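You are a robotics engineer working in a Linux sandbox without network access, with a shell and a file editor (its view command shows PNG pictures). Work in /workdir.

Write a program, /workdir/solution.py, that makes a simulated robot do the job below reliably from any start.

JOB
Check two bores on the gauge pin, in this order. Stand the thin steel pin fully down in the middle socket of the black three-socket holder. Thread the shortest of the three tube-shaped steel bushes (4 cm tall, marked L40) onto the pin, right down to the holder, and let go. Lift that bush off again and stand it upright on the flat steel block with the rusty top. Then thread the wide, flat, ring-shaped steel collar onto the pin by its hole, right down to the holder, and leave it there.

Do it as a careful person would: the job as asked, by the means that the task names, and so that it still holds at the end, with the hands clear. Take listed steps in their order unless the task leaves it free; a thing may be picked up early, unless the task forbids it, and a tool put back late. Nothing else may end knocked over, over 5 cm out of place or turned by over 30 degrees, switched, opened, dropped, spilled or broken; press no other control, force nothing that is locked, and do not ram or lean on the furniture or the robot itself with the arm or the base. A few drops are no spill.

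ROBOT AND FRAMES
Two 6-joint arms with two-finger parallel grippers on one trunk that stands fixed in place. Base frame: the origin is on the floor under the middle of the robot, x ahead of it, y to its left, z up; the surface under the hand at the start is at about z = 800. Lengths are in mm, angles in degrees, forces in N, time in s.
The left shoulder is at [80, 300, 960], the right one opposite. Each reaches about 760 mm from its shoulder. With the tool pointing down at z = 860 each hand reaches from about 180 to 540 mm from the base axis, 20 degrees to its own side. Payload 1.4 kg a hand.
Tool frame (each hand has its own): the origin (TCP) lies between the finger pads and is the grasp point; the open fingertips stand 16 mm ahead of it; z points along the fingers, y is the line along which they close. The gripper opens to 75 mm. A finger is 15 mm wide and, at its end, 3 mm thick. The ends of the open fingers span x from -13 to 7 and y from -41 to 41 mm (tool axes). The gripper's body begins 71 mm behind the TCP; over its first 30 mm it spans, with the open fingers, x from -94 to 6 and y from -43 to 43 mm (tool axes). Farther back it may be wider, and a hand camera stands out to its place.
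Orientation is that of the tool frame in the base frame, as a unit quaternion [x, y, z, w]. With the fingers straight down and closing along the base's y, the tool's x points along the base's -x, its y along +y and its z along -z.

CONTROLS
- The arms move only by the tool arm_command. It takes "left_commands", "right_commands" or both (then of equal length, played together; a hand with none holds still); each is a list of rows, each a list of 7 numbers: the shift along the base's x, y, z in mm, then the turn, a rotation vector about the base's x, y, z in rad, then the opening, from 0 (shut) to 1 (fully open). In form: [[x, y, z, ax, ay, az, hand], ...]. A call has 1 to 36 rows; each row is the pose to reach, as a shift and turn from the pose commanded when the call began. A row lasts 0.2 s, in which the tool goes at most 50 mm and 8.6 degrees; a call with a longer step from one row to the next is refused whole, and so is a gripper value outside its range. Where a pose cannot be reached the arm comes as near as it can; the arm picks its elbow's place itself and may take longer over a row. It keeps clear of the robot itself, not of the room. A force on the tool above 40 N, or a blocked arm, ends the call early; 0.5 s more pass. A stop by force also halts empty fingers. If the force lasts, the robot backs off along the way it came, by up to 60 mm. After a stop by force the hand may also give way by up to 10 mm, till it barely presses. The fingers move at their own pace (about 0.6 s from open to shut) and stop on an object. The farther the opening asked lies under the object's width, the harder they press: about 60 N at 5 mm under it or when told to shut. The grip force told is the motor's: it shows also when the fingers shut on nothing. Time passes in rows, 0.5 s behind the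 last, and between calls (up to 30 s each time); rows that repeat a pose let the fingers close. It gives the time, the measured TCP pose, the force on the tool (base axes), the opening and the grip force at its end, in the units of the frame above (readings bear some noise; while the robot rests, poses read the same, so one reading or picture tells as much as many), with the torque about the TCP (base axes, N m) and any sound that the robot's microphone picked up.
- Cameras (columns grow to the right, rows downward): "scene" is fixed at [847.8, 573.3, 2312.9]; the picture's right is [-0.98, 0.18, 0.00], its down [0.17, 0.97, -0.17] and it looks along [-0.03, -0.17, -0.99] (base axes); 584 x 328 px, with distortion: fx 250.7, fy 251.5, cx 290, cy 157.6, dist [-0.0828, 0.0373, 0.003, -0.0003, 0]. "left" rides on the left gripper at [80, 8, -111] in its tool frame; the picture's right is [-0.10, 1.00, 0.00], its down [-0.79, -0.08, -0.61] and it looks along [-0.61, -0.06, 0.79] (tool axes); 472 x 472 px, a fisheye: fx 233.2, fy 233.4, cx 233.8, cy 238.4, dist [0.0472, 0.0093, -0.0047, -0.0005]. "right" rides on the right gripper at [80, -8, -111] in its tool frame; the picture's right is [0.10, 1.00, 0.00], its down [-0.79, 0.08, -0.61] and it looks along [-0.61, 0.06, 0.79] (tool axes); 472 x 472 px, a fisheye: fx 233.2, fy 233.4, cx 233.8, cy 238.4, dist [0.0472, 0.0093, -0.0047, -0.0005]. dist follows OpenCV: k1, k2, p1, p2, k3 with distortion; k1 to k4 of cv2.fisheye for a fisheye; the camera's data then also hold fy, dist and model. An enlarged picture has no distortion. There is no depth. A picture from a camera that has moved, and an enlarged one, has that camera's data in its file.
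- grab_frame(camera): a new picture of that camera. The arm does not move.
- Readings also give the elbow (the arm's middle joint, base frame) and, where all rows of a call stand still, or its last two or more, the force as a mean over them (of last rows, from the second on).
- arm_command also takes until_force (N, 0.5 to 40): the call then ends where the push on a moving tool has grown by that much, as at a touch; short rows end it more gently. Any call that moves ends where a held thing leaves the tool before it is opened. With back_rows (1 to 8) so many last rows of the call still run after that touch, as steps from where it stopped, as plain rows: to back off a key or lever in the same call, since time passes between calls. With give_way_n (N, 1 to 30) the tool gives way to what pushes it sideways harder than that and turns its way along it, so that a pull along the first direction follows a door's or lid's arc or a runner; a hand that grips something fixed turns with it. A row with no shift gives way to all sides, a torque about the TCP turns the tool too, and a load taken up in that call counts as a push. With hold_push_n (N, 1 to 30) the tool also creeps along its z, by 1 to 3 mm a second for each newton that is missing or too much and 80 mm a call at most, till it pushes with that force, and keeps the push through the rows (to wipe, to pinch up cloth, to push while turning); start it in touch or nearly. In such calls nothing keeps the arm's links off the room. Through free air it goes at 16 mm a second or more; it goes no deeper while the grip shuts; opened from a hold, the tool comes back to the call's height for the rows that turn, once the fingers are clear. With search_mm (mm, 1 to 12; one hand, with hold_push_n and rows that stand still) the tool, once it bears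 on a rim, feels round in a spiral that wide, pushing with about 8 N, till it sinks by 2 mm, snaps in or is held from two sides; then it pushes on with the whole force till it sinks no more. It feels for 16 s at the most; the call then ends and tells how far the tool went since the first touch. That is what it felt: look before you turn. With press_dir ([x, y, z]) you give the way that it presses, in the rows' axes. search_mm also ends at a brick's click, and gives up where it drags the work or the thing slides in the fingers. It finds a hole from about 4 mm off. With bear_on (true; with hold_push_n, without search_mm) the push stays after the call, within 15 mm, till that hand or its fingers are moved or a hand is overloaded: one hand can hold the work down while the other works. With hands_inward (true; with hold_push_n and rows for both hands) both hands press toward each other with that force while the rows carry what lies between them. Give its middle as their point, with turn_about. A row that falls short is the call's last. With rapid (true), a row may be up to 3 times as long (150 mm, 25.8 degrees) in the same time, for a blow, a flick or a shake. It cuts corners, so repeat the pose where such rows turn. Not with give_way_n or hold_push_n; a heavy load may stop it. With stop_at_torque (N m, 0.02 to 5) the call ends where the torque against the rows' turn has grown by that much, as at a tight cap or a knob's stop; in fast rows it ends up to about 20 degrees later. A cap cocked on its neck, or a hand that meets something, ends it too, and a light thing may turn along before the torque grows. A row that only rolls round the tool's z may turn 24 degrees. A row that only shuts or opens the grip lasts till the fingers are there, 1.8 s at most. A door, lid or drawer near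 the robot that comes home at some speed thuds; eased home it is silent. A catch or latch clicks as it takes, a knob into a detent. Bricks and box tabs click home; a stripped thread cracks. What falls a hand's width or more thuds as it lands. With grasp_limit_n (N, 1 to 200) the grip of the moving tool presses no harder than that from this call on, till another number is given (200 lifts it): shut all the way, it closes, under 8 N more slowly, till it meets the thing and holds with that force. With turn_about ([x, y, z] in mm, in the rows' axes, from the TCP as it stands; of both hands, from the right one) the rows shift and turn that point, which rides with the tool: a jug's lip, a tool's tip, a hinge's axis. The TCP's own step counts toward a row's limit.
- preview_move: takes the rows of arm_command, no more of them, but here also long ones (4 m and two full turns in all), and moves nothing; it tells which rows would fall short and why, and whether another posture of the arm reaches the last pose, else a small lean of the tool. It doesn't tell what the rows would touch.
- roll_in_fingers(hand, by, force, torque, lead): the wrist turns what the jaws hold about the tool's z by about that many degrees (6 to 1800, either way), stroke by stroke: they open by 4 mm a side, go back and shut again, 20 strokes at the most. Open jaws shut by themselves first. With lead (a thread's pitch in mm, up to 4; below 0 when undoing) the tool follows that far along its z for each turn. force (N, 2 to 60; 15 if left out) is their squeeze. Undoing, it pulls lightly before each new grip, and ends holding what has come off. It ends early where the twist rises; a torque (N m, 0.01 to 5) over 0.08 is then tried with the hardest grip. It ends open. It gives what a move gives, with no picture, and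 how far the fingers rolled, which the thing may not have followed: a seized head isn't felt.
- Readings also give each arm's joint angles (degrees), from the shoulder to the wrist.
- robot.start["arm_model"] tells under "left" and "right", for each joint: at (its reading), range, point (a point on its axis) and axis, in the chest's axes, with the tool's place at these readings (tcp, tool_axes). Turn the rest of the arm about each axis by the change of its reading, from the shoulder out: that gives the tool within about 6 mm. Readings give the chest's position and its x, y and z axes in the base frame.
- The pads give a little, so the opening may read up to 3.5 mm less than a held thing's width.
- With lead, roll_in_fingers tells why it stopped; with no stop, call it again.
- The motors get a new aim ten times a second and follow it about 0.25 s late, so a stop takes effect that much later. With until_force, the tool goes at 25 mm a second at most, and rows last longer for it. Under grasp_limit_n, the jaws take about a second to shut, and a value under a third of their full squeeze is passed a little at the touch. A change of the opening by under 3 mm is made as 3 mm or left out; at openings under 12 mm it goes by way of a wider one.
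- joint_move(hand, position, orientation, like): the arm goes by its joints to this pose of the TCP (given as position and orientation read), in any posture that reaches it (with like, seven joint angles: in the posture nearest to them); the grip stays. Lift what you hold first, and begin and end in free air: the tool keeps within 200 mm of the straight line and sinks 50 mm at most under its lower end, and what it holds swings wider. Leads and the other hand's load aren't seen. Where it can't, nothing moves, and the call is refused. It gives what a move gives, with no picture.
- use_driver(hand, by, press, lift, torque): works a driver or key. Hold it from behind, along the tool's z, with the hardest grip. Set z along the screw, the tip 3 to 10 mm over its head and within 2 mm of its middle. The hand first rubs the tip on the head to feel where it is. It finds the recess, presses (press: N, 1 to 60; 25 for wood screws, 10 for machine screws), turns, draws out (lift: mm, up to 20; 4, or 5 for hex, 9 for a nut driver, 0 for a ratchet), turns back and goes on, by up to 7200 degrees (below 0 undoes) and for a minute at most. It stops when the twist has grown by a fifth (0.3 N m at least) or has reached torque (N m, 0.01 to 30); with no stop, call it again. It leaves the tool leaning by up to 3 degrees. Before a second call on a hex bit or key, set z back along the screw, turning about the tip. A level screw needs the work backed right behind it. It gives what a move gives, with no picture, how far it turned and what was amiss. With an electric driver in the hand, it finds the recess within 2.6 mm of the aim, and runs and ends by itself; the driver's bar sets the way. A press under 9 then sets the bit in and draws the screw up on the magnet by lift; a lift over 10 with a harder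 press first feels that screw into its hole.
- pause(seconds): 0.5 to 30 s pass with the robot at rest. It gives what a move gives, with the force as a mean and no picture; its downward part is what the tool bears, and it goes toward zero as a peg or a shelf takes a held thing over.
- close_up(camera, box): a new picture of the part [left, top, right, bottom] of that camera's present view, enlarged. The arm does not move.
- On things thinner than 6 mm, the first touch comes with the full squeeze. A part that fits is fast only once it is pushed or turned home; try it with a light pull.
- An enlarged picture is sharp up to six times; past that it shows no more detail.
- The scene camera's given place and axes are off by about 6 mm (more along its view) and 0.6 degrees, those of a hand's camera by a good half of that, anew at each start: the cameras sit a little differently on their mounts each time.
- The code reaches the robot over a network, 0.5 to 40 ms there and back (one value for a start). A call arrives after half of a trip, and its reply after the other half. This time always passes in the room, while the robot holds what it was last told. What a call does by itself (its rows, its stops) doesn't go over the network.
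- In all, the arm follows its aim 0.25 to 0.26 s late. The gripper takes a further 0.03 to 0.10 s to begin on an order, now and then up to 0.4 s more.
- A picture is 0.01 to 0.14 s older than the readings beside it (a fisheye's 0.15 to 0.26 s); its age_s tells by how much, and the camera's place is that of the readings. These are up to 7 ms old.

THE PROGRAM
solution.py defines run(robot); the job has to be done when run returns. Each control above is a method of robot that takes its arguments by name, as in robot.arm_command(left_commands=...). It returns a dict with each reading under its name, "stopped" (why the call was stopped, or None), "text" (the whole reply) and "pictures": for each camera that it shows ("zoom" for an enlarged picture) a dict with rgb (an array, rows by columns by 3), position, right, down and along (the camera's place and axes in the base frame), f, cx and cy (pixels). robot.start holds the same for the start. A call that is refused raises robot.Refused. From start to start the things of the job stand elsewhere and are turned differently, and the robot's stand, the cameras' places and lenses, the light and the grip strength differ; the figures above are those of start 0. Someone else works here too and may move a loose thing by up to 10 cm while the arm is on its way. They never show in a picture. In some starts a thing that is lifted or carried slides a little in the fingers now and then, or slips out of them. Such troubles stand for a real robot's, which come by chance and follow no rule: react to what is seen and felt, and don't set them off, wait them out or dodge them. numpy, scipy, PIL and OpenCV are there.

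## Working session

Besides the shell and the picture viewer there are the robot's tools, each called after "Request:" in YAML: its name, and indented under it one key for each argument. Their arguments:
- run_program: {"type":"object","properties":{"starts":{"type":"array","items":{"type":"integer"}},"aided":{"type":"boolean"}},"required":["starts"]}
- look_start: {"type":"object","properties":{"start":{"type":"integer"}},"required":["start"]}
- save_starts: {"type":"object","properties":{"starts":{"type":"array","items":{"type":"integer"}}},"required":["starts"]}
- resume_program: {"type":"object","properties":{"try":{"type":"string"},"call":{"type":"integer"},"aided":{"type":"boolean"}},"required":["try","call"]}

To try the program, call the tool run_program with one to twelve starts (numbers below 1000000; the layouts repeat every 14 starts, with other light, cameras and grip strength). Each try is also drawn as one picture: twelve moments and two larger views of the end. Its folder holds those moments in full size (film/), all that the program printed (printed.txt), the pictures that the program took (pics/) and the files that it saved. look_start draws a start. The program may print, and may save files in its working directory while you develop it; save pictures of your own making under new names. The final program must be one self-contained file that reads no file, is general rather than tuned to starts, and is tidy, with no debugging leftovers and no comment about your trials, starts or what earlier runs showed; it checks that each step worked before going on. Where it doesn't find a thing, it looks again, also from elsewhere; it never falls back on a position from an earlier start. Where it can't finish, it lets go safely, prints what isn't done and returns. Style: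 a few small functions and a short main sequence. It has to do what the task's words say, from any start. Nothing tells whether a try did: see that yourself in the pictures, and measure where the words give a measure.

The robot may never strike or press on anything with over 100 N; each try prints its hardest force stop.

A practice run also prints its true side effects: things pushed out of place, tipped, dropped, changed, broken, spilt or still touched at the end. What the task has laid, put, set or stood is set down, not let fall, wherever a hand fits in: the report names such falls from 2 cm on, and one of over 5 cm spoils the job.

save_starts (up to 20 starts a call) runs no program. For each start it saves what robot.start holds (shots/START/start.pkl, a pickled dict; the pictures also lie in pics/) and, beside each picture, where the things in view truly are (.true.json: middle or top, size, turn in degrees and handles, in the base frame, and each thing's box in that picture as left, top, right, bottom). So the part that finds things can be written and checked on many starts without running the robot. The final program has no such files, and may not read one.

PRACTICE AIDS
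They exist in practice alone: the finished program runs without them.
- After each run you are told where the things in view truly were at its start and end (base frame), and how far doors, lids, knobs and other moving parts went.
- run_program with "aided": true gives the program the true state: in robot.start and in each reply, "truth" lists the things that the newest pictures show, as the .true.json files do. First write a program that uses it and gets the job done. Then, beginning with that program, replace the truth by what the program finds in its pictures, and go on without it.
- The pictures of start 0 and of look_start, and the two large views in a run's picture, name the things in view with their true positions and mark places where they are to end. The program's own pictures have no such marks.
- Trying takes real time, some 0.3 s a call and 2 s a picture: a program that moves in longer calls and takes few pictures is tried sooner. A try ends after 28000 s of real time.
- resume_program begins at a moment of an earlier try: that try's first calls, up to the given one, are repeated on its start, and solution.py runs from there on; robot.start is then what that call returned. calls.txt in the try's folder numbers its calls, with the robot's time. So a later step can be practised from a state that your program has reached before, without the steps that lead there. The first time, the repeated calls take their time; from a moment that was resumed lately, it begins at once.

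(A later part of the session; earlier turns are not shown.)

```bash
cd /workdir && ls && wc -l src/*.py && cat src/a_vision.py
```

```text
__pycache__
build.py
dev.py
ed.py
lib.py
notes.txt
pics
runs
shots
solution.py
src
start0
tmp
vis.py
  408 src/a_vision.py
  189 src/b_arm.py
  220 src/c_bench.py
  280 src/d_steps.py
 1097 total
"""Check two bores on the gauge pin.

Things are found by fitting their outlines to camera pictures. The arms are
soft and misread their pose, so every grasp and every placing is steered by
the hand's own camera, relative to the thing itself.
Poses are 4x4 matrices, lengths mm; a thing's origin is the middle of its foot.
"""
from itertools import cycle, product

import cv2
import numpy as np
from scipy.spatial.transform import Rotation

TABLE = 800.0
SAFE = TABLE + 95  # clears all that stands on the table
FOUND = 0.4  # share of an outline that must lie on edges
UP = np.array([0.0, 0.0, 1.0])
SPOTS = np.array([[x, y, TABLE] for x in range(280, 730, 15) for y in range(-405, 410, 15)])
inv, norm, normal = np.linalg.inv, np.linalg.norm, np.random.default_rng(0).normal


class Trouble(Exception):
    """A step did not go as planned."""


# ---------------------------------------------------------------- geometry

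def turn(vector):
    return Rotation.from_rotvec(vector).as_matrix()


def turn_between(start, end):
    return Rotation.from_matrix(end[:3, :3] @ start[:3, :3].T).as_rotvec()


def pose(position, rotation=np.eye(3)):
    result = np.eye(4)
    result[:3, :3], result[:3, 3] = rotation, position
    return result


def moved(start, shift, vector=(0, 0, 0)):
    return pose(start[:3, 3] + shift, turn(vector) @ start[:3, :3])


def swung(start, point, vector):
    """A pose turned about a point."""
    return pose(point + turn(vector) @ (start[:3, 3] - point), turn(vector) @ start[:3, :3])


def carry(frame, points):
    return np.asarray(points) @ frame[:3, :3].T + frame[:3, 3]


def upright(x, y, yaw=0.0, z=TABLE):
    return pose([x, y, z], turn(UP * yaw))


def lying(tube, x, y, yaw):
    """The pose of a tube on its side, with its middle over a point of the table."""
    return upright(x, y, yaw, TABLE + tube.radius) @ pose([-tube.height / 2, 0, 0], turn([0, np.pi / 2, 0]))


def lies(frame):
    return frame[2, 2] < 0.5


def righted(frame, axis=UP):
    """A pose turned the shortest way till its z is along an axis."""
    return moved(frame, 0, Rotation.align_vectors([axis], [frame[:3, 2]])[0].as_rotvec())


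def middle(shape, where):
    return carry(where, UP * shape.height / 2)


def yaw_of(frame, axis=0):
    return np.arctan2(frame[1, axis], frame[0, axis])


def settled(shape, frame):
    """The nearest pose in which a thing rests on the table."""
    if lies(frame):
        return lying(shape, *middle(shape, frame)[:2], yaw_of(frame, 2))
    return upright(*frame[:2, 3], yaw_of(frame))


def apart(a, b):
    return norm(a[:2, 3] - b[:2, 3])


# ------------------------------------------------------------------ shapes
# edges(eye) lists the outline seen from eye: a point and a direction per mm.
# tone is the colour of the top's patches against the table's, with its tolerance
# (logarithms of brightness, red over green, green over blue).

DARK = ((-1.0, 0.02, 0.0), (0.6, 0.08, 0.1))
RUSTY = ((-0.2, 0.2, 0.06), (0.6, 0.14, 0.1))
STEEL = ((-0.6, 0.03, 0.02), (1.5, 0.1, 0.1))
BRIGHT = ((-0.1, 0.0, 0.0), (0.7, 0.08, 0.1))


def arc(radius, z, first=0.0, last=2 * np.pi, x=0.0):
    count = int((last - first) * radius) + 1
    angle = first + (last - first) * (np.arange(count) + 0.5) / count
    c, s, o = np.cos(angle), np.sin(angle), np.zeros(count)
    return np.c_[x + radius * c, radius * s, o + z, -s, c, o]


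def line(start, end):
    span = np.subtract(end, start)
    count = int(norm(span)) + 1
    return np.c_[start + np.outer((np.arange(count) + 0.5) / count, span),
                 np.tile(span / norm(span), (count, 1))]


class Tube:
    """A chamfered cylinder, solid if its bore is 0."""
    grain, yaws, chamfer = 1.5, [0.0], 0.8

    def __init__(self, name, tone, radius, bore, height):
        self.name, self.tone = name, tone
        self.radius, self.bore, self.height = radius, bore, height
        self.patches = [(0, 0, height)]

    def edges(self, eye):
        r, h, c = self.radius, self.height, self.chamfer
        half = np.arccos(min(1, r / norm(eye[:2])))
        sides = np.arctan2(eye[1], eye[0]) + np.array([-half, half])
        parts = [arc(r, z, *sides) for z in (c, h - c)]
        parts += [line([x, y, 1], [x, y, h - 1])
                  for x, y in zip(r * np.cos(sides), r * np.sin(sides))]
        if not 0 < eye[2] < h:
            parts += [arc(rim, h * (eye[2] > 0)) for rim in (r - c, self.bore) if rim]
        return np.vstack(parts)

    def side(self, eye):
        """A grid of points, 1 mm apart, on the side that faces eye."""
        facing = np.arctan2(eye[1], eye[0])
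        return np.array([arc(self.radius, z, facing - 1, facing + 1)[:, :3]
                         for z in range(3, self.height - 2)])

    def distance(self, points):
        return np.maximum(norm(points[..., :2], axis=-1) - self.radius,
                          abs(points[..., 2] - self.height / 2) - self.height / 2)


class Box:
    """A cuboid with round holes (x, radius) in its top."""
    grain, yaws, bevel = 2.0, np.radians(np.arange(0, 180, 6)), 0.3

    def __init__(self, name, tone, length, width, height, holes=()):
        self.name, self.tone, self.height, self.holes = name, tone, height, holes
        self.half = np.array([length, width]) / 2
        self.radius = norm(self.half)
        self.patches = [(length / 3, 0, height), (-length / 3, 0, height)]

    def edges(self, eye):
        (a, b), h = self.half - self.bevel, self.height - self.bevel
        corners = [(a, b), (-a, b), (-a, -b), (a, -b), (a, b)]
        facing = [eye[1] > b, eye[0] < -a, eye[1] < -b, eye[0] > a]
        parts = [arc(radius, self.height, x=x) for x, radius in self.holes]
        for i, (p, q) in enumerate(zip(corners, corners[1:])):
            parts.append(line([*p, h], [*q, h]))
            if facing[i]:
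                parts.append(line([*p, 0], [*q, 0]))
            if facing[i] or facing[i - 1]:
                parts.append(line([*p, 0], [*p, h]))
        return np.vstack(parts)

    def distance(self, points):
        return np.maximum((abs(points[..., :2]) - self.half).max(-1),
                          points[..., 2] - self.height)


class Fingers:
    """The open fingers' outline as the hand's camera sees it, in tool axes."""
    grain, height = 0.7, 0
    knots = np.array([[6.5, 49.4, -23], [6.5, 44.45, -9.3], [6.5, 40.1, 16],
                      [6.5, 37.5, 16], [-6.5, 37.5, 16], [-30.4, 37.5, -17]])

    def edges(self, eye):
        return np.vstack([line(p, q)
                          for knots in (self.knots, self.knots * [1, -1, 1])
                          for p, q in zip(knots, knots[1:])])


HOLDER = Box("holder", DARK, 130, 44, 30, [(-40, 8.12), (0, 8.62), (40, 9.12)])
BLOCK = Box("block", RUSTY, 100, 60, 35)
PIN = Tube("pin", BRIGHT, 8.44, 0, 60)
COLLAR = Tube("collar", STEEL, 30, 18.8, 22)
BUSHES = [Tube(f"bush L{height}", STEEL, 20, 13.3, height) for height in (40, 50, 60)]
BUSH, LONG_BUSH = BUSHES[0], BUSHES[-1]
STUB = Tube("stub's flange", STEEL, 37, 0, 12)
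GRIP_HEIGHT = {PIN: 52, BUSH: 28, COLLAR: 21}


# ------------------------------------------------------------------ vision

def camera_pose(picture):
    axes = np.array([picture["right"], picture["down"], picture["along"]]).T
    return pose(picture["position"], Rotation.from_matrix(axes).as_matrix())


class View:
    """An undistorted picture, with the pose of the camera that took it."""

    def __init__(self, picture, camera):
        self.camera, self.eye, self.f = camera, camera[:3, 3], picture["f"]
        self.centre = np.array([picture["cx"], picture["cy"]])
        self.rgb = picture["rgb"].astype(np.float32)
        self.smooth = cv2.GaussianBlur(self.rgb, (0, 0), 0.7)
        steps = norm(np.diff(cv2.blur(self.smooth, (1, 7)), axis=1), axis=2)
        self.noise = 1.5 * np.median(steps) + 0.3

    def project(self, points):
        local = carry(inv(self.camera), points)
        return self.centre + self.f * local[..., :2] / np.maximum(local[..., 2:], 1)

    def zoom_at(self, where):
        """Pixels per mm at a pose."""
        return self.f / max(carry(inv(self.camera), where[:3, 3])[2], 50)

    def outline(self, shape, where):
        """The outline's points, their pixels, and its normals in the picture."""
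        edges = shape.edges(carry(inv(where), self.eye))
        points = carry(where, edges[:, :3])
        pixels = self.project(points)
        along = self.project(points + 0.1 * edges[:, 3:] @ where[:3, :3].T) - pixels
        length = norm(along, axis=1) + 1e-9
        spaced = np.diff(np.cumsum(length) // (0.1 * shape.grain * self.zoom_at(where)), prepend=-1) > 0
        return points[spaced], pixels[spaced], (along[:, ::-1] * [1, -1] / length[:, None])[spaced]

    def crossings(self, pixels, normals, reach):
        """Offsets and strengths (0 to 1) of the sharp edges along each normal."""
        steps = np.arange(-reach - 4, reach + 4.1, 0.5)
        across = pixels[:, None] + steps[:, None] * normals[:, None]
        along = normals[:, None, ::-1] * [-1, 1]
        colour = np.mean([cv2.remap(self.smooth, np.float32(across + k * along), None,
                                    cv2.INTER_LINEAR, borderMode=cv2.BORDER_REPLICATE)
                          for k in range(-3, 4)], axis=0)
        fine = norm(colour[:, 10:-6] - colour[:, 6:-10], axis=2) / 2
        wide = norm(colour[:, 16:] - colour[:, :-16], axis=2) / 8
        a, b, c = fine[:, :-2], fine[:, 1:-1], fine[:, 2:]
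        offsets = steps[9:-9] + np.clip((a - c) / np.minimum(a - 2 * b + c, -1e-6), -1, 1) / 4
        inside = ((pixels > 3) & (pixels < np.subtract(self.rgb.shape[1::-1], 4))).all(1)
        sharp = np.maximum(b - wide[:, 1:-1], 0) * (b >= a) * (b > c) * inside[:, None]
        return offsets, sharp ** 2 / (sharp ** 2 + self.noise ** 2)

    def fit(self, shape, guess, slack):
        """Pull a pose onto the edges; slack is its doubt (mm, degrees).

        Returns the share of the outline that lies on edges, and the pose.
        """
        prior = np.diag(np.repeat([slack[0], np.radians(slack[1])], 3) ** -2.0)
        where = guess
        for width in (1, 0.7, 0.5, 0.35, 0.25, 0.2):
            width = max(0.7, width * self.zoom_at(guess))
            points, pixels, normals = self.outline(shape, where)
            offsets, strength = self.crossings(pixels, normals, np.ceil(3 * width + 1))
            motions = [*np.eye(3), *(np.cross(e, points - where[:3, 3]) for e in np.eye(3))]
            slopes = np.array([((self.project(points + 1e-4 * m) - pixels) * normals).sum(1)
                               for m in motions]).T / 1e-4
            gone = np.r_[where[:3, 3] - guess[:3, 3], turn_between(guess, where)]
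            step = np.zeros(6)
            for _ in range(6):
                match = strength * np.exp(-0.5 * ((offsets - (slopes @ step)[:, None]) / width) ** 2)
                weight = match ** 2 / ((match ** 2).sum(1, keepdims=True) + 0.1) / (2 * width) ** 2
                step = np.linalg.solve(slopes.T * weight.sum(1) @ slopes + prior,
                                       slopes.T @ (weight * offsets).sum(1) - prior @ gone)
            where = moved(where, step[:3], step[3:])
        return match.max(1).mean(), where

    def directions(self, scale):
        """A scaled-down map of sharp edges, as cosine and sine of twice their angle."""
        small = cv2.resize(self.rgb, None, fx=scale, fy=scale, interpolation=cv2.INTER_AREA)
        (gx, gy), wide = ([cv2.Sobel(cv2.GaussianBlur(small, (0, 0), blur), -1, *axis) / 8
                           for axis in ((1, 0), (0, 1))] for blur in (0.8, 2.5))
        power = (gx * gx + gy * gy).sum(2) + 1e-6
        sharp = np.maximum(np.sqrt(power) - norm(np.dstack(wide), axis=2), 0) ** 2
        weight = sharp / (sharp + np.median(power) + 0.1) / power
        return np.dstack([(gx * gx - gy * gy).sum(2) * weight, 2 * (gx * gy).sum(2) * weight])

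    def seek(self, shape, guesses, reach):
        """Slide each guess across the picture by up to reach mm; best matches first."""
        scale = min(1, 1 / shape.grain / np.median([self.zoom_at(g) for g in guesses]))
        field, border = self.directions(scale), 400
        size = field.shape[1::-1]
        field = np.pad(field, ((border, border), (border, border), (0, 0)))
        matches = []
        for guess in guesses:
            _, pixels, normals = self.outline(shape, guess)
            cells = np.round((pixels + 0.5) * scale - 0.5).astype(int)
            room = int(reach * self.zoom_at(guess) * scale) + 1
            low, high = cells.min(0), cells.max(0) + 1
            if min(low) - room < -border or max(high - size) + room > border:
                continue
            stencil = np.zeros((*(high - low)[::-1], 2), np.float32)
            a, b = normals.T
            np.add.at(stencil, tuple((cells - low).T[::-1]), np.c_[a * a - b * b, 2 * a * b])
            (u0, v0), (u1, v1) = low + border - room, high + border + room
            scores = cv2.matchTemplate(field[v0:v1, u0:u1], stencil, cv2.TM_CCORR)
            _, score, _, spot = cv2.minMaxLoc(scores)
            shift = self.camera[:3, :2] @ np.subtract(spot, room) / scale / self.zoom_at(guess)
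            ray = guess[:3, 3] - self.eye
            matches.append((score / len(cells), swung(guess, self.eye, np.cross(ray, shift) / (ray @ ray))))
        return [where for _, where in sorted(matches, key=lambda m: -m[0])]

    def scatter(self, shape, poses, count, alike=3):
        """The first so many poses, with only a few at any one spot of the picture."""
        kept, spots = [], np.zeros((0, 2))
        for where in poses:
            spot = self.project([middle(shape, where)])
            if len(kept) < count and sum(norm(spots - spot, axis=1) < 12 * self.zoom_at(where)) < alike:
                kept, spots = kept + [where], np.r_[spots, spot]
        return kept

    def find(self, shape, guess, slack, reach, tries=40):
        """The best fit within reach mm of a guess, tried at many distances and tilts.

        Two further rounds go on from the best places so far.
        """
        ray = (guess[:3, 3] - self.eye) / norm(guess[:3, 3] - self.eye)
        fits, shifts, spread = [self.fit(shape, guess, slack)], [0], np.radians(slack[1])
        for draws in normal(size=(3, tries, 4)):
            guesses = [moved(guess, shift + ray * draw[0] * slack[0], draw[1:] * spread)
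                       for shift, draw in zip(cycle(shifts), draws)]
            starts = self.scatter(shape, self.seek(shape, guesses, reach), tries // 20)
            fits += [self.fit(shape, start, slack) for start in starts]
            fits.sort(key=lambda fit: (0.1 * norm((fit[1] - guess)[:3, 2]) / spread) ** 2 - fit[0])
            shifts, reach = [middle(shape, at) - middle(shape, guess) for _, at in fits[:3]], min(reach, 10)
        return fits[0]

    def sample(self, image, points):
        """An image's values at a grid of points, not a number outside of it."""
        return cv2.remap(image, np.float32(self.project(points)), None,
                         cv2.INTER_LINEAR, borderValue=(np.nan,) * 3)

    def suits(self, shape, patches):
        """How well (0 to 1) the colour at each point would suit a thing's top."""
        size = int(25 * self.zoom_at(pose(SPOTS.mean(0))))
        soft = np.log(cv2.blur(self.rgb, (size, size)) + 1)
        table, tops = (self.sample(soft, [points])[0] for points in (SPOTS, patches))
        red, green, blue = (tops - np.nanmedian(table, axis=0)).T
        misfit = (np.c_[green, red - green, green - blue] - shape.tone[0]) / shape.tone[1]
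        return np.nan_to_num(np.exp(-0.5 * (misfit ** 4).sum(1)))

    def hunt(self, shape, guesses, slack):
        """Fits of a thing resting on the table, from guesses up to 35 mm off."""
        for guess in self.scatter(shape, self.seek(shape, guesses, 35), 30, 2) if guesses else []:
            ray, drop = guess[:3, 3] - self.eye, (settled(shape, guess) - guess)[2, 3]
            yield self.fit(shape, settled(shape, moved(guess, ray * drop / ray[2])), slack)

    def scan(self, shape, slack):
        """Places on the table where a thing of this shape may stand, with their scores."""
        cells = coarse(SPOTS[self.suits(shape, SPOTS + UP * shape.height) > 0.5])
        guesses = [upright(x, y, yaw) for x, y in cells for yaw in shape.yaws]
        return [(quality * self.suits(shape, carry(where, shape.patches)).mean(), where)
                for quality, where in self.hunt(shape, guesses, slack)]

    def scan_fallen(self, tube, slack, before):
        """Places where a tube may have come to lie since an earlier view, with their scores.

        There the picture has changed, and its shading runs along the tube.
        """
        change = norm(self.smooth - before.smooth, axis=2)
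        change = np.float32(change > 4 * np.median(change) + 2)
        cells = coarse(SPOTS[self.sample(cv2.blur(change, (15, 15)), [SPOTS + UP * tube.radius])[0] > 0.4])
        finds = []
        for yaws in np.radians(np.arange(0, 180, 7.5)).reshape(4, -1):
            guesses = [lying(tube, x, y, yaw) for x, y in cells for yaw in yaws]
            for quality, where in self.hunt(tube, guesses, slack):
                side = carry(where, tube.side(carry(inv(where), self.eye)))
                colour = self.sample(self.smooth, side)
                along, across = (np.mean(np.diff(colour, axis=axis) ** 2) for axis in (0, 1))
                note("fallen", quality, across / along, self.sample(change, side).mean(), middle(tube, where).round(), np.degrees(yaw_of(where, 2)).round(), quiet=quality < 0.4)
                if quality > FOUND and across > 3.5 * along and self.sample(change, side).mean() > 0.5:
                    finds.append((quality + 0.2, where))
        return finds


def coarse(spots):
    return np.unique(np.round(spots[:, :2] / 50) * 50, axis=0)


def scene_view(robot):
    """The whole work area from the fixed camera, stitched from enlarged pictures."""
    whole = robot.start["pictures"]["scene"]
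    camera, frame = camera_pose(whole), np.array(whole["rgb"].shape[1::-1])
    pixels = View(whole, camera).project(np.vstack([SPOTS, SPOTS + 70 * UP]))
    size = frame * np.clip(whole["f"] / 1500, 1 / 6, 1)
    low = np.clip(pixels.min(0) - 3, 0, frame - size)
    high = np.clip(pixels.max(0) + 3 - size, low, frame - size)
    columns, rows = map(np.linspace, low, high, np.ceil((high - low) / (size - 4)).astype(int) + 1)
    tiles = [zoom(robot, "scene", (u, v), (u, v) + size) for u in columns for v in rows]
    f = tiles[0]["f"]
    shifts = [-np.array([tile["cx"], tile["cy"]]) * f / tile["f"] for tile in tiles]
    corner = np.min(shifts, axis=0)
    rgb = np.zeros((*(np.ptp(shifts, axis=0) + frame).astype(int)[::-1], 3), np.uint8)
    for tile, shift in zip(tiles, shifts):
        cv2.warpAffine(tile["rgb"], np.c_[np.eye(2) * f / tile["f"], shift - corner],
                       rgb.shape[1::-1], rgb, borderMode=cv2.BORDER_TRANSPARENT)
    return View({"rgb": rgb, "f": f, "cx": -corner[0], "cy": -corner[1]}, camera)


def zoom(robot, camera, low, high):
    box = [round(float(edge)) for edge in (*low, *high)]
    return robot.close_up(camera=camera, box=box)["pictures"]["zoom"]
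```

```bash
cd /workdir && cat src/b_arm.py src/c_bench.py
```

```text
# -------------------------------------------------------------------- arms

def tool_axes(yaw, pitch):
    """Fingers down, leaning outward by pitch, heading along yaw (degrees)."""
    return Rotation.from_euler("yz", [180 - pitch, yaw], degrees=True).as_matrix()


def hand_points(gap):
    """Points on the fingers (gap mm apart), the body and the camera, in tool axes."""
    y = gap / 2
    rims = [[(6.5, y + 22, -50), (6.5, y + 7, -9), (6.5, y + 3, 16), (-6.5, y + 3, 16),
             (-36, y + 12, -25), (-90, y + 22, -45), (-94, 0, -71)],
            [(6.5, y, 16), (-6.5, y, 16), (-36, y, -25), (-90, y, -45)],
            [(60, 28, -95), (100, 28, -95), (100, 0, -95)],
            [(100, 28, -95), (100, 28, -130), (100, 0, -130)]]
    points = np.vstack([line(p, q)[::4, :3] for rim in rims for p, q in zip(rim, rim[1:])])
    return np.vstack([points, points * [1, -1, 1]])


OPEN_HAND = hand_points(75)


def width_in(shape, grip):
    """A thing's width between the fingers."""
    return shape.height if abs(grip[1, 2]) > 0.7 else 2 * shape.radius


def gap_for(shape, grip):
    return min(75, width_in(shape, grip) + 24)


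def aloft(hand, grip):
    """The pose above the hand's in which hand and load clear everything on the table."""
    lowest = min(carry(hand, OPEN_HAND)[:, 2].min(), (hand @ grip)[2, 3])
    return moved(hand, UP * max(0, SAFE - lowest))


class Chain:
    """An arm's kinematics, for many poses at once."""

    def __init__(self, start, side):
        model, chest = start["arm_model"][side], np.array(start["chest position"])
        self.free = np.ptp(model["range"], axis=1) > 0
        self.home, self.limits = (np.radians(model[key])[self.free] for key in ("at", "range"))
        self.points = np.array(model["point"])[self.free] + chest
        self.axes = np.array(model["axis"])[self.free]
        self.tool = pose(model["tcp"] + chest, np.transpose(model["tool_axes"]))

    def forward(self, joints):
        """Tool positions, rotations and Jacobians (a radian counts as 200 mm)."""
        rotation, shift = np.tile(np.eye(3), (len(joints), 1, 1)), np.zeros((len(joints), 3))
        axes, points = [], []
        for axis, point, angles in zip(self.axes, self.points, (joints - self.home).T):
            axes.append(rotation @ axis)
            points.append(rotation @ point + shift)
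            rotation = rotation @ turn(np.outer(angles, axis))
            shift = points[-1] - rotation @ point
        tip = rotation @ self.tool[:3, 3] + shift
        jacobian = np.dstack([np.c_[np.cross(a, tip - p), 200 * a] for a, p in zip(axes, points)])
        return tip, rotation @ self.tool[:3, :3], jacobian

    def strain(self, positions, rotations):
        """A cost per pose: near 0 if it is easy to reach, large if out of reach."""
        joints = np.tile(self.home, (len(positions), 1))
        for _ in range(25):
            tip, rotation, jacobian = self.forward(joints)
            twist = Rotation.from_matrix(rotations @ rotation.swapaxes(1, 2)).as_rotvec()
            miss, back = np.c_[positions - tip, 200 * twist], jacobian.swapaxes(1, 2)
            step = np.linalg.solve(back @ jacobian + 100 * np.eye(6), back @ miss[..., None])[..., 0]
            step /= np.maximum(1, abs(step).max(1, keepdims=True) / 0.4)
            joints = np.clip(joints + step, *self.limits.T)
        room = np.degrees(abs(joints[..., None] - self.limits).min(2))
        wanted = np.array([10, 10, 65, 20, 20, 15])
        return 2 * norm(miss, axis=1) + 15 * (np.maximum(0, 1 - room / wanted) ** 2).sum(1)


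class Arm:
    """An arm whose pose is its reading, corrected by what its camera last saw."""

    def __init__(self, robot, side):
        self.robot, self.side, self.reply = robot, side, robot.start
        self.sign = 1 if side == "left" else -1
        self.chain, self.lens = Chain(robot.start, side), robot.start["pictures"][side]
        self.offset, self.lean = np.zeros(3), np.eye(3)
        self.mount = inv(self.pose) @ camera_pose(self.lens)
        self.gap, self.held, self.grip = 75, None, None
        self.failures = 0  # how often in this step it did not get at the thing

    def read(self, name):
        return np.array(self.reply[f"{self.side}_{name}"])

    @property
    def pose(self):
        rotation = Rotation.from_quat(self.read("orientation")).as_matrix()
        return pose(self.read("position") + self.offset, self.lean @ rotation)

    @property
    def load(self):
        """The pose of the thing in the fingers."""
        return self.pose @ self.grip

    def holds(self):
        """Whether the fingers stand as far apart as the thing in them is wide."""
        return abs(self.read("gripper_width") + 1 - width_in(self.held, self.grip)) < 3

    def correct(self, seen, true):
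        """Take in that what was seen at one pose truly is at another."""
        fix, before = true @ inv(seen), self.pose[:3, 3]
        self.offset = self.offset + carry(fix, before) - before
        self.lean = fix[:3, :3] @ self.lean
        note("total", self.offset, np.degrees(turn_between(np.eye(4), self.lean)), quiet=norm(turn_between(np.eye(4), self.lean)) < 0.1)
        if self.lean[2, 2] < np.cos(np.radians(12)):
            raise Trouble(f"the {self.side} camera's pictures don't agree with the arm's readings")

    def strain(self, goals):
        return self.chain.strain(goals[:, :3, 3] - self.offset, self.lean.T @ goals[:, :3, :3])

    def follow(self, *goals, step=40):
        """Move along straight lines through the goals, by up to step mm a row."""
        start, rows = self.pose, [np.zeros(6)]
        for goal in goals:
            last, end = rows[-1], np.r_[goal[:3, 3] - start[:3, 3], turn_between(start, goal)]
            count = int(max(norm((end - last)[:3]) / step, norm((end - last)[3:]) / 0.12)) + 1
            rows += list(np.linspace(last, end, count + 1)[1:])
        commands = [[*map(float, row), self.gap / 75] for row in rows[1:] + rows[-1:]]
        self.reply = self.robot.arm_command(**{f"{self.side}_commands": commands})
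        if self.reply["stopped"]:
            raise Trouble(f"the {self.side} arm was stopped: {self.reply['stopped']}")

    def reach(self, goal, step=10):
        """Move to a goal and make up for the lag of the soft joints."""
        for _ in range(4):
            self.follow(goal, step=step)
            if norm(goal[:3, 3] - self.pose[:3, 3]) < 1.2:
                break

    def jaws(self, gap):
        self.gap = gap
        self.follow(self.pose)

    def aloft(self, goal):
        return aloft(goal, self.grip if self.held else np.eye(4))

    def heading(self, point):
        """The direction from the shoulder to a point."""
        return np.arctan2(*(point - self.chain.points[0])[1::-1])

    def rest(self):
        for _ in range(5):
            before = self.read("position")
            self.reply = self.robot.pause(seconds=0.5)
            if norm(self.read("position") - before) < 1:
                break

    def travel(self, goal):
        """Go over the things to above a goal; a wide turn goes by way of an easy posture."""
        if norm(turn_between(self.pose, goal)) > 1.9:
            way = (self.pose + goal)[:3, 3] / 2
            easy = pose(way, tool_axes(np.degrees(self.heading(way)), 25))
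            self.follow(self.aloft(self.pose), moved(self.aloft(easy), 20 * UP), step=30)
        self.follow(self.aloft(self.pose), self.aloft(goal), step=30)
        self.rest()

    def park(self):
        """Clear the fixed camera's view; a load stays over the table."""
        x, y = (350, 340) if self.held else (230, 400)
        self.travel(pose([x, y * self.sign, 960], tool_axes(30 * self.sign, 0)))

    def view(self, things, margin):
        """An enlarged picture of the things and of margin mm around them."""
        camera = self.pose @ self.mount
        local = np.vstack([carry(inv(camera) @ where, shape.edges((inv(where) @ camera)[:3, 3])[:, :3])
                           for shape, where in things])
        aside = norm(local[:, :2], axis=1, keepdims=True) + 1e-6
        pixels = self.lens["f"] * np.arctan2(aside, local[:, 2:]) * local[:, :2] / aside
        pixels += [self.lens["cx"], self.lens["cy"]]
        half = np.ptp(pixels, axis=0).max() / 2 + self.lens["f"] * margin / norm(local, axis=1).mean()
        half = np.clip(half, 40, 130)
        middle = np.clip((pixels.min(0) + pixels.max(0)) / 2, half + 10, len(self.lens["rgb"]) - half - 10)
        return View(zoom(self.robot, self.side, middle - half, middle + half), camera)

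    def calibrate(self):
        """Find how the camera truly sits on the hand, from the fingers in its picture."""
        view = self.view([(Fingers(), self.pose)], 3)
        quality, fingers = view.find(Fingers(), self.pose, (5, 0.5), 8)
        if quality > FOUND:
            self.mount = inv(fingers) @ view.camera


# --------------------------------------------------------------- the bench

class Bench:
    """Where the things are, and the two arms."""

    def __init__(self, robot):
        self.robot = robot
        self.arms = [Arm(robot, "left"), Arm(robot, "right")]
        self.places = {}  # things on the table: their poses
        self.seats = {}  # things on a base: the base and the height over its foot
        self.others = []  # further bushes and the stub's neck, as obstacles
        self.misses = []  # finds that proved wrong
        self.before = None  # the scene before the present step
        self.vacant = {}  # where things were first taken from the table
        self.refuge = None  # where the held thing can be left

    def where(self, shape):
        if shape not in self.seats:
            return self.places[shape]
        base, height = self.seats[shape]
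        return moved(self.places[base], UP * height)

    def obstacles(self, but):
        return self.others + [(shape, self.where(shape))
                              for shape in {*self.places, *self.seats} - {but}]

    def forget(self, shape):
        self.places.pop(shape, None)
        self.seats.pop(shape, None)

    def views(self, scene):
        """The fixed camera's view, then the free hands' views from place after place."""
        yield scene, (10, 2)
        for arm in (arm for arm in self.arms if not arm.held):
            for x, y in ((380, 240), (450, 220), (450, 50), (380, 30)):
                arm.travel(pose([x, y * arm.sign, 980], tool_axes(-10 * arm.sign, 20)))
                yield arm.view([(BLOCK, upright(x + 20, y * arm.sign))], 100), (15, 4)
            arm.park()

    def survey(self, *wanted):
        """Find the things on the table anew, looking on until the wanted ones are there."""
        for arm in self.arms:
            arm.park()
        scene = scene_view(self.robot)
        busy = {*self.seats, *(arm.held for arm in self.arms)}
        wanted = {*wanted, *(base for base, _ in self.seats.values())} - busy
        finds = [(0.5, shape, where) for shape, where in self.places.items()]
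        for tube in wanted & {PIN, BUSH} if self.before else ():
            finds += self.rated(tube, scene.scan_fallen(tube, (10, 2), self.before))
        self.before = self.before or scene
        for view, slack in self.views(scene):
            bushes = view.scan(BUSH, slack)
            finds += [(0, LONG_BUSH, where) for score, where in bushes if score > 0.5]
            for shape in {HOLDER, BLOCK, STUB, PIN, COLLAR, BUSH} - busy:
                finds += self.rated(shape, bushes if shape is BUSH else view.scan(shape, slack))
            self.sort_out(finds)
            for ring in wanted & {BUSH, COLLAR} if HOLDER in self.places else ():
                if scene.find(ring, moved(self.where(HOLDER), UP * HOLDER.height), (6, 1), 12, 20)[0] > 0.5:
                    self.forget(ring)
                    self.seats[ring] = HOLDER, HOLDER.height
            note("survey", {s.name: w[:2, 3].round().tolist() + ["lying"] * int(lies(w)) for s, w in self.places.items()}, [w[:2, 3].round().tolist() for s, w in self.others], [s.name for s in self.seats], view=view, fits=self.places.items())
            if wanted <= {*self.places, *self.seats}:
                return
        raise Trouble("not found: " + ", ".join(shape.name for shape in wanted - {*self.places}))

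    def rated(self, shape, finds):
        """The finds worth trying, rated down where they are far off or have proved wrong."""
        for score, where in finds:
            doubt = 0.15 * sum(other is shape and lies(at) == lies(where) and apart(at, where) < 35
                               for other, at in self.misses)
            if score > max(0.5, 0.4 + doubt):
                yield score - doubt - norm(where[:2, 3]) / 4000, shape, where

    def sort_out(self, finds):
        """Give each shape its best find that is clear of the others, the bases first."""
        self.places, self.others = {}, []
        for _, shape, where in sorted(finds, key=lambda find: (isinstance(find[1], Tube), -find[0])):
            where = settled(shape, where)
            foot = np.r_[middle(shape, where)[:2], TABLE + 5]
            if shape in self.places or any(other.distance(carry(inv(at), foot)) < 8
                                           for other, at in [*self.places.items(), *self.others]):
                continue
            if shape is not LONG_BUSH:
                self.places[shape] = where
            if shape in (LONG_BUSH, STUB):
                self.others.append((LONG_BUSH, where))

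    def best_pose(self, arm, shape, where, grip):
        """The cost and the hand's pose that best hold a round thing at a place."""
        if lies(where):
            asides, ways = 0, (0, np.pi)
            frames = [lying(shape, *middle(shape, where)[:2], yaw_of(where, 2) + end) @ upright(0, 0, spin, 0)
                      for end in ways for spin in ways]
        else:
            asides = np.radians(np.arange(-130, 131, 10))
            spins = arm.heading(where[:3, 3]) + asides - yaw_of(inv(grip)) + np.pi
            frames = [pose(where[:3, 3], turn(UP * spin)) for spin in spins]
        goals = np.array(frames) @ inv(grip)
        cost = self.cost(arm, shape, goals, grip) + 2 * asides ** 2
        return cost.min(), goals[cost.argmin()]

    def cost(self, arm, shape, goals, grip):
        """How hard each pose of the hand is to reach, and how near it comes to other things."""
        above = np.array([aloft(goal, grip) for goal in goals])
        cost = arm.strain(np.vstack([goals, above])).reshape(2, -1).max(0)
        hand = hand_points(gap_for(shape, grip))
        points = np.array([carry(goal, hand) for goal in goals])
        cost += 10 * np.exp((TABLE - points[:, hand[:, 2] < -20, 2].min(1)) / 8)
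        for other, at in self.obstacles(shape):
            room = other.distance(carry(inv(at), points)).min(1)
            cost += 10 * np.exp(-room / 5) + 100 * (room < 2)
        return cost

    def plan(self, shape, where, target):
        """The cost, arm and grip that best serve both to pick a thing and to put it."""
        options = []
        for arm, grip in product(self.arms, grips(shape, where, target)):
            costs = (self.best_pose(arm, shape, where, grip)[0],
                     self.best_pose(arm, shape, target, leaned(shape, grip, target))[0])
            options.append((sum(costs) + abs(pitch_of(grip)) / 20 + 8 * arm.failures, arm, grip))
        return min(options, key=lambda option: option[0])

    def rescue(self, shape, where):
        """Where to take a fallen thing: upright if the hand can turn so far, else to lie more handily."""
        spots = [self.roomy(shape, spot) for spot in self.vacant.values()]
        options = [(self.plan(shape, where, spot)[0], spot) for spot in spots]
        if min(cost for cost, _ in options) > 35:
            for spot, yaw in product(spots, np.radians(np.arange(0, 180, 20))):
                laid = lying(shape, *spot[:2, 3], yaw)
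                options.append((self.plan(shape, where, laid)[0] + self.plan(shape, laid, spot)[0], laid))
        return min(options, key=lambda option: option[0])[1]

    def roomy(self, shape, spot):
        """The place with the most room close to a spot of the table."""
        near = SPOTS[norm(SPOTS - spot[:3, 3], axis=1) < 50]
        room = np.min([other.distance(carry(inv(at), near)) for other, at in self.obstacles(shape)], axis=0)
        return pose(near[np.argmax(np.minimum(room, 90) - norm(near - spot[:3, 3], axis=1) / 4)])

    def spot(self, arm, shape):
        """A first, wide look at a thing after travelling there."""
        where = self.where(shape)
        view = arm.view([(shape, where)], 50)
        quality, seen = view.find(shape, where, (7, 3), 55, 160)
        if shape is HOLDER:
            about = upright(0, 0, np.pi, 0)
            other = view.fit(shape, seen @ about, (3, 2))
            if other[0] > quality:
                (quality, seen), where = other, where @ about
        note("spot", shape.name, quality, view=view, fits=[(shape, seen)], diff=(where, seen))
        if quality < FOUND or abs(middle(shape, seen) - middle(shape, where))[2] > 25:
            self.misses.append((shape, self.places.pop(shape)))
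            raise Trouble(f"the {shape.name} is not where it seemed to be")
        self.places[shape] = where if apart(where, seen) < 35 else settled(shape, seen)
        arm.correct(seen, stood(shape, self.where(shape), seen))

    def look(self, arm, shape, load=True):
        """Correct the arm's pose by a thing close by, and its grip by the thing it holds."""
        things = [(shape, self.where(shape))] + [(arm.held, arm.load) for _ in [0] if arm.held and load]
        view = arm.view(things, 8)
        seen = [track(view, s, where, wider=s is shape) for s, where in things]
        note("look", np.array([view.fit(s, w, (.1, .1))[0] for (s, _), w in zip(things, seen)]), view=view, fits=[(s, w) for (s, _), w in zip(things, seen)], diffs=[(a[1], b) for a, b in zip(things, seen)])
        if arm.held and load:
            arm.grip = inv(arm.pose) @ seen[1]
        arm.correct(seen[0], stood(shape, things[0][1], seen[0]))


def grips(shape, where, target):
    """The poses that a thing may have in the fingers on its way to a target.

    A lying thing is taken with the fingertips: aslant to be stood up,
    across its middle or by its two ends to be laid elsewhere.
    """
    height, shy, pitches, rolls = GRIP_HEIGHT[shape], 0, range(0, 46, 5), [0]
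    if lies(where):
        height, shy, pitches = shape.height * 2 / 3, 19.5 - shape.radius, (-50, -45)
    if lies(target):
        height, pitches, rolls = shape.height / 2, (-90, -75, -60, -45), (0, np.pi / 2)
    return [inv(pose(UP * height, turn([roll, 0, 0]) @ tool_axes(0, pitch)) @ pose(-UP * shy))
            for pitch, roll in product(pitches, rolls)]


def pitch_of(grip):
    """How far the fingers lean outward when the thing in them is upright."""
    return np.degrees(np.copysign(np.arccos(np.clip(-grip[2, 2], -1, 1)), -grip[0, 2]))


def leaned(shape, grip, target):
    """The grip to plan with, so that a thing comes to its target leaning where that helps.

    The pin enters its tight socket aslant; a bush that is stood on the table
    drops flat by itself, which keeps a steep hand off the table.
    """
    if lies(target):
        lean = 0
    elif target[2, 3] > TABLE:
        lean = 10 * (shape is PIN)
    else:
        lean = (np.clip(pitch_of(grip), -30, 40) - pitch_of(grip)) * (shape is BUSH)
    return moved(grip, 0, [0, np.radians(lean), 0])


def stood(shape, where, seen):
    """A thing's place, with a round thing turned as it was seen."""
    return pose(where[:3, 3], righted(seen, where[:3, 2])[:3, :3]) if isinstance(shape, Tube) else where


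def track(view, shape, guess, wider):
    """A thing's pose near a guess; after a poor fit it may be sought more widely."""
    quality, seen = view.find(shape, guess, (3, 2), 10, 20)
    if wider and quality < 0.6:
        other = view.find(shape, guess, (7, 3), 15, 100)
        note("wider", shape.name, quality, other[0], diff=(seen, other[1]))
        if other[0] > quality + 0.08:
            quality, seen = other
    if quality < FOUND:
        note("lost", shape.name, quality, view=view, fits=[(shape, seen)], diff=(guess, seen))
        raise Trouble(f"lost sight of the {shape.name}")
    return seen
```

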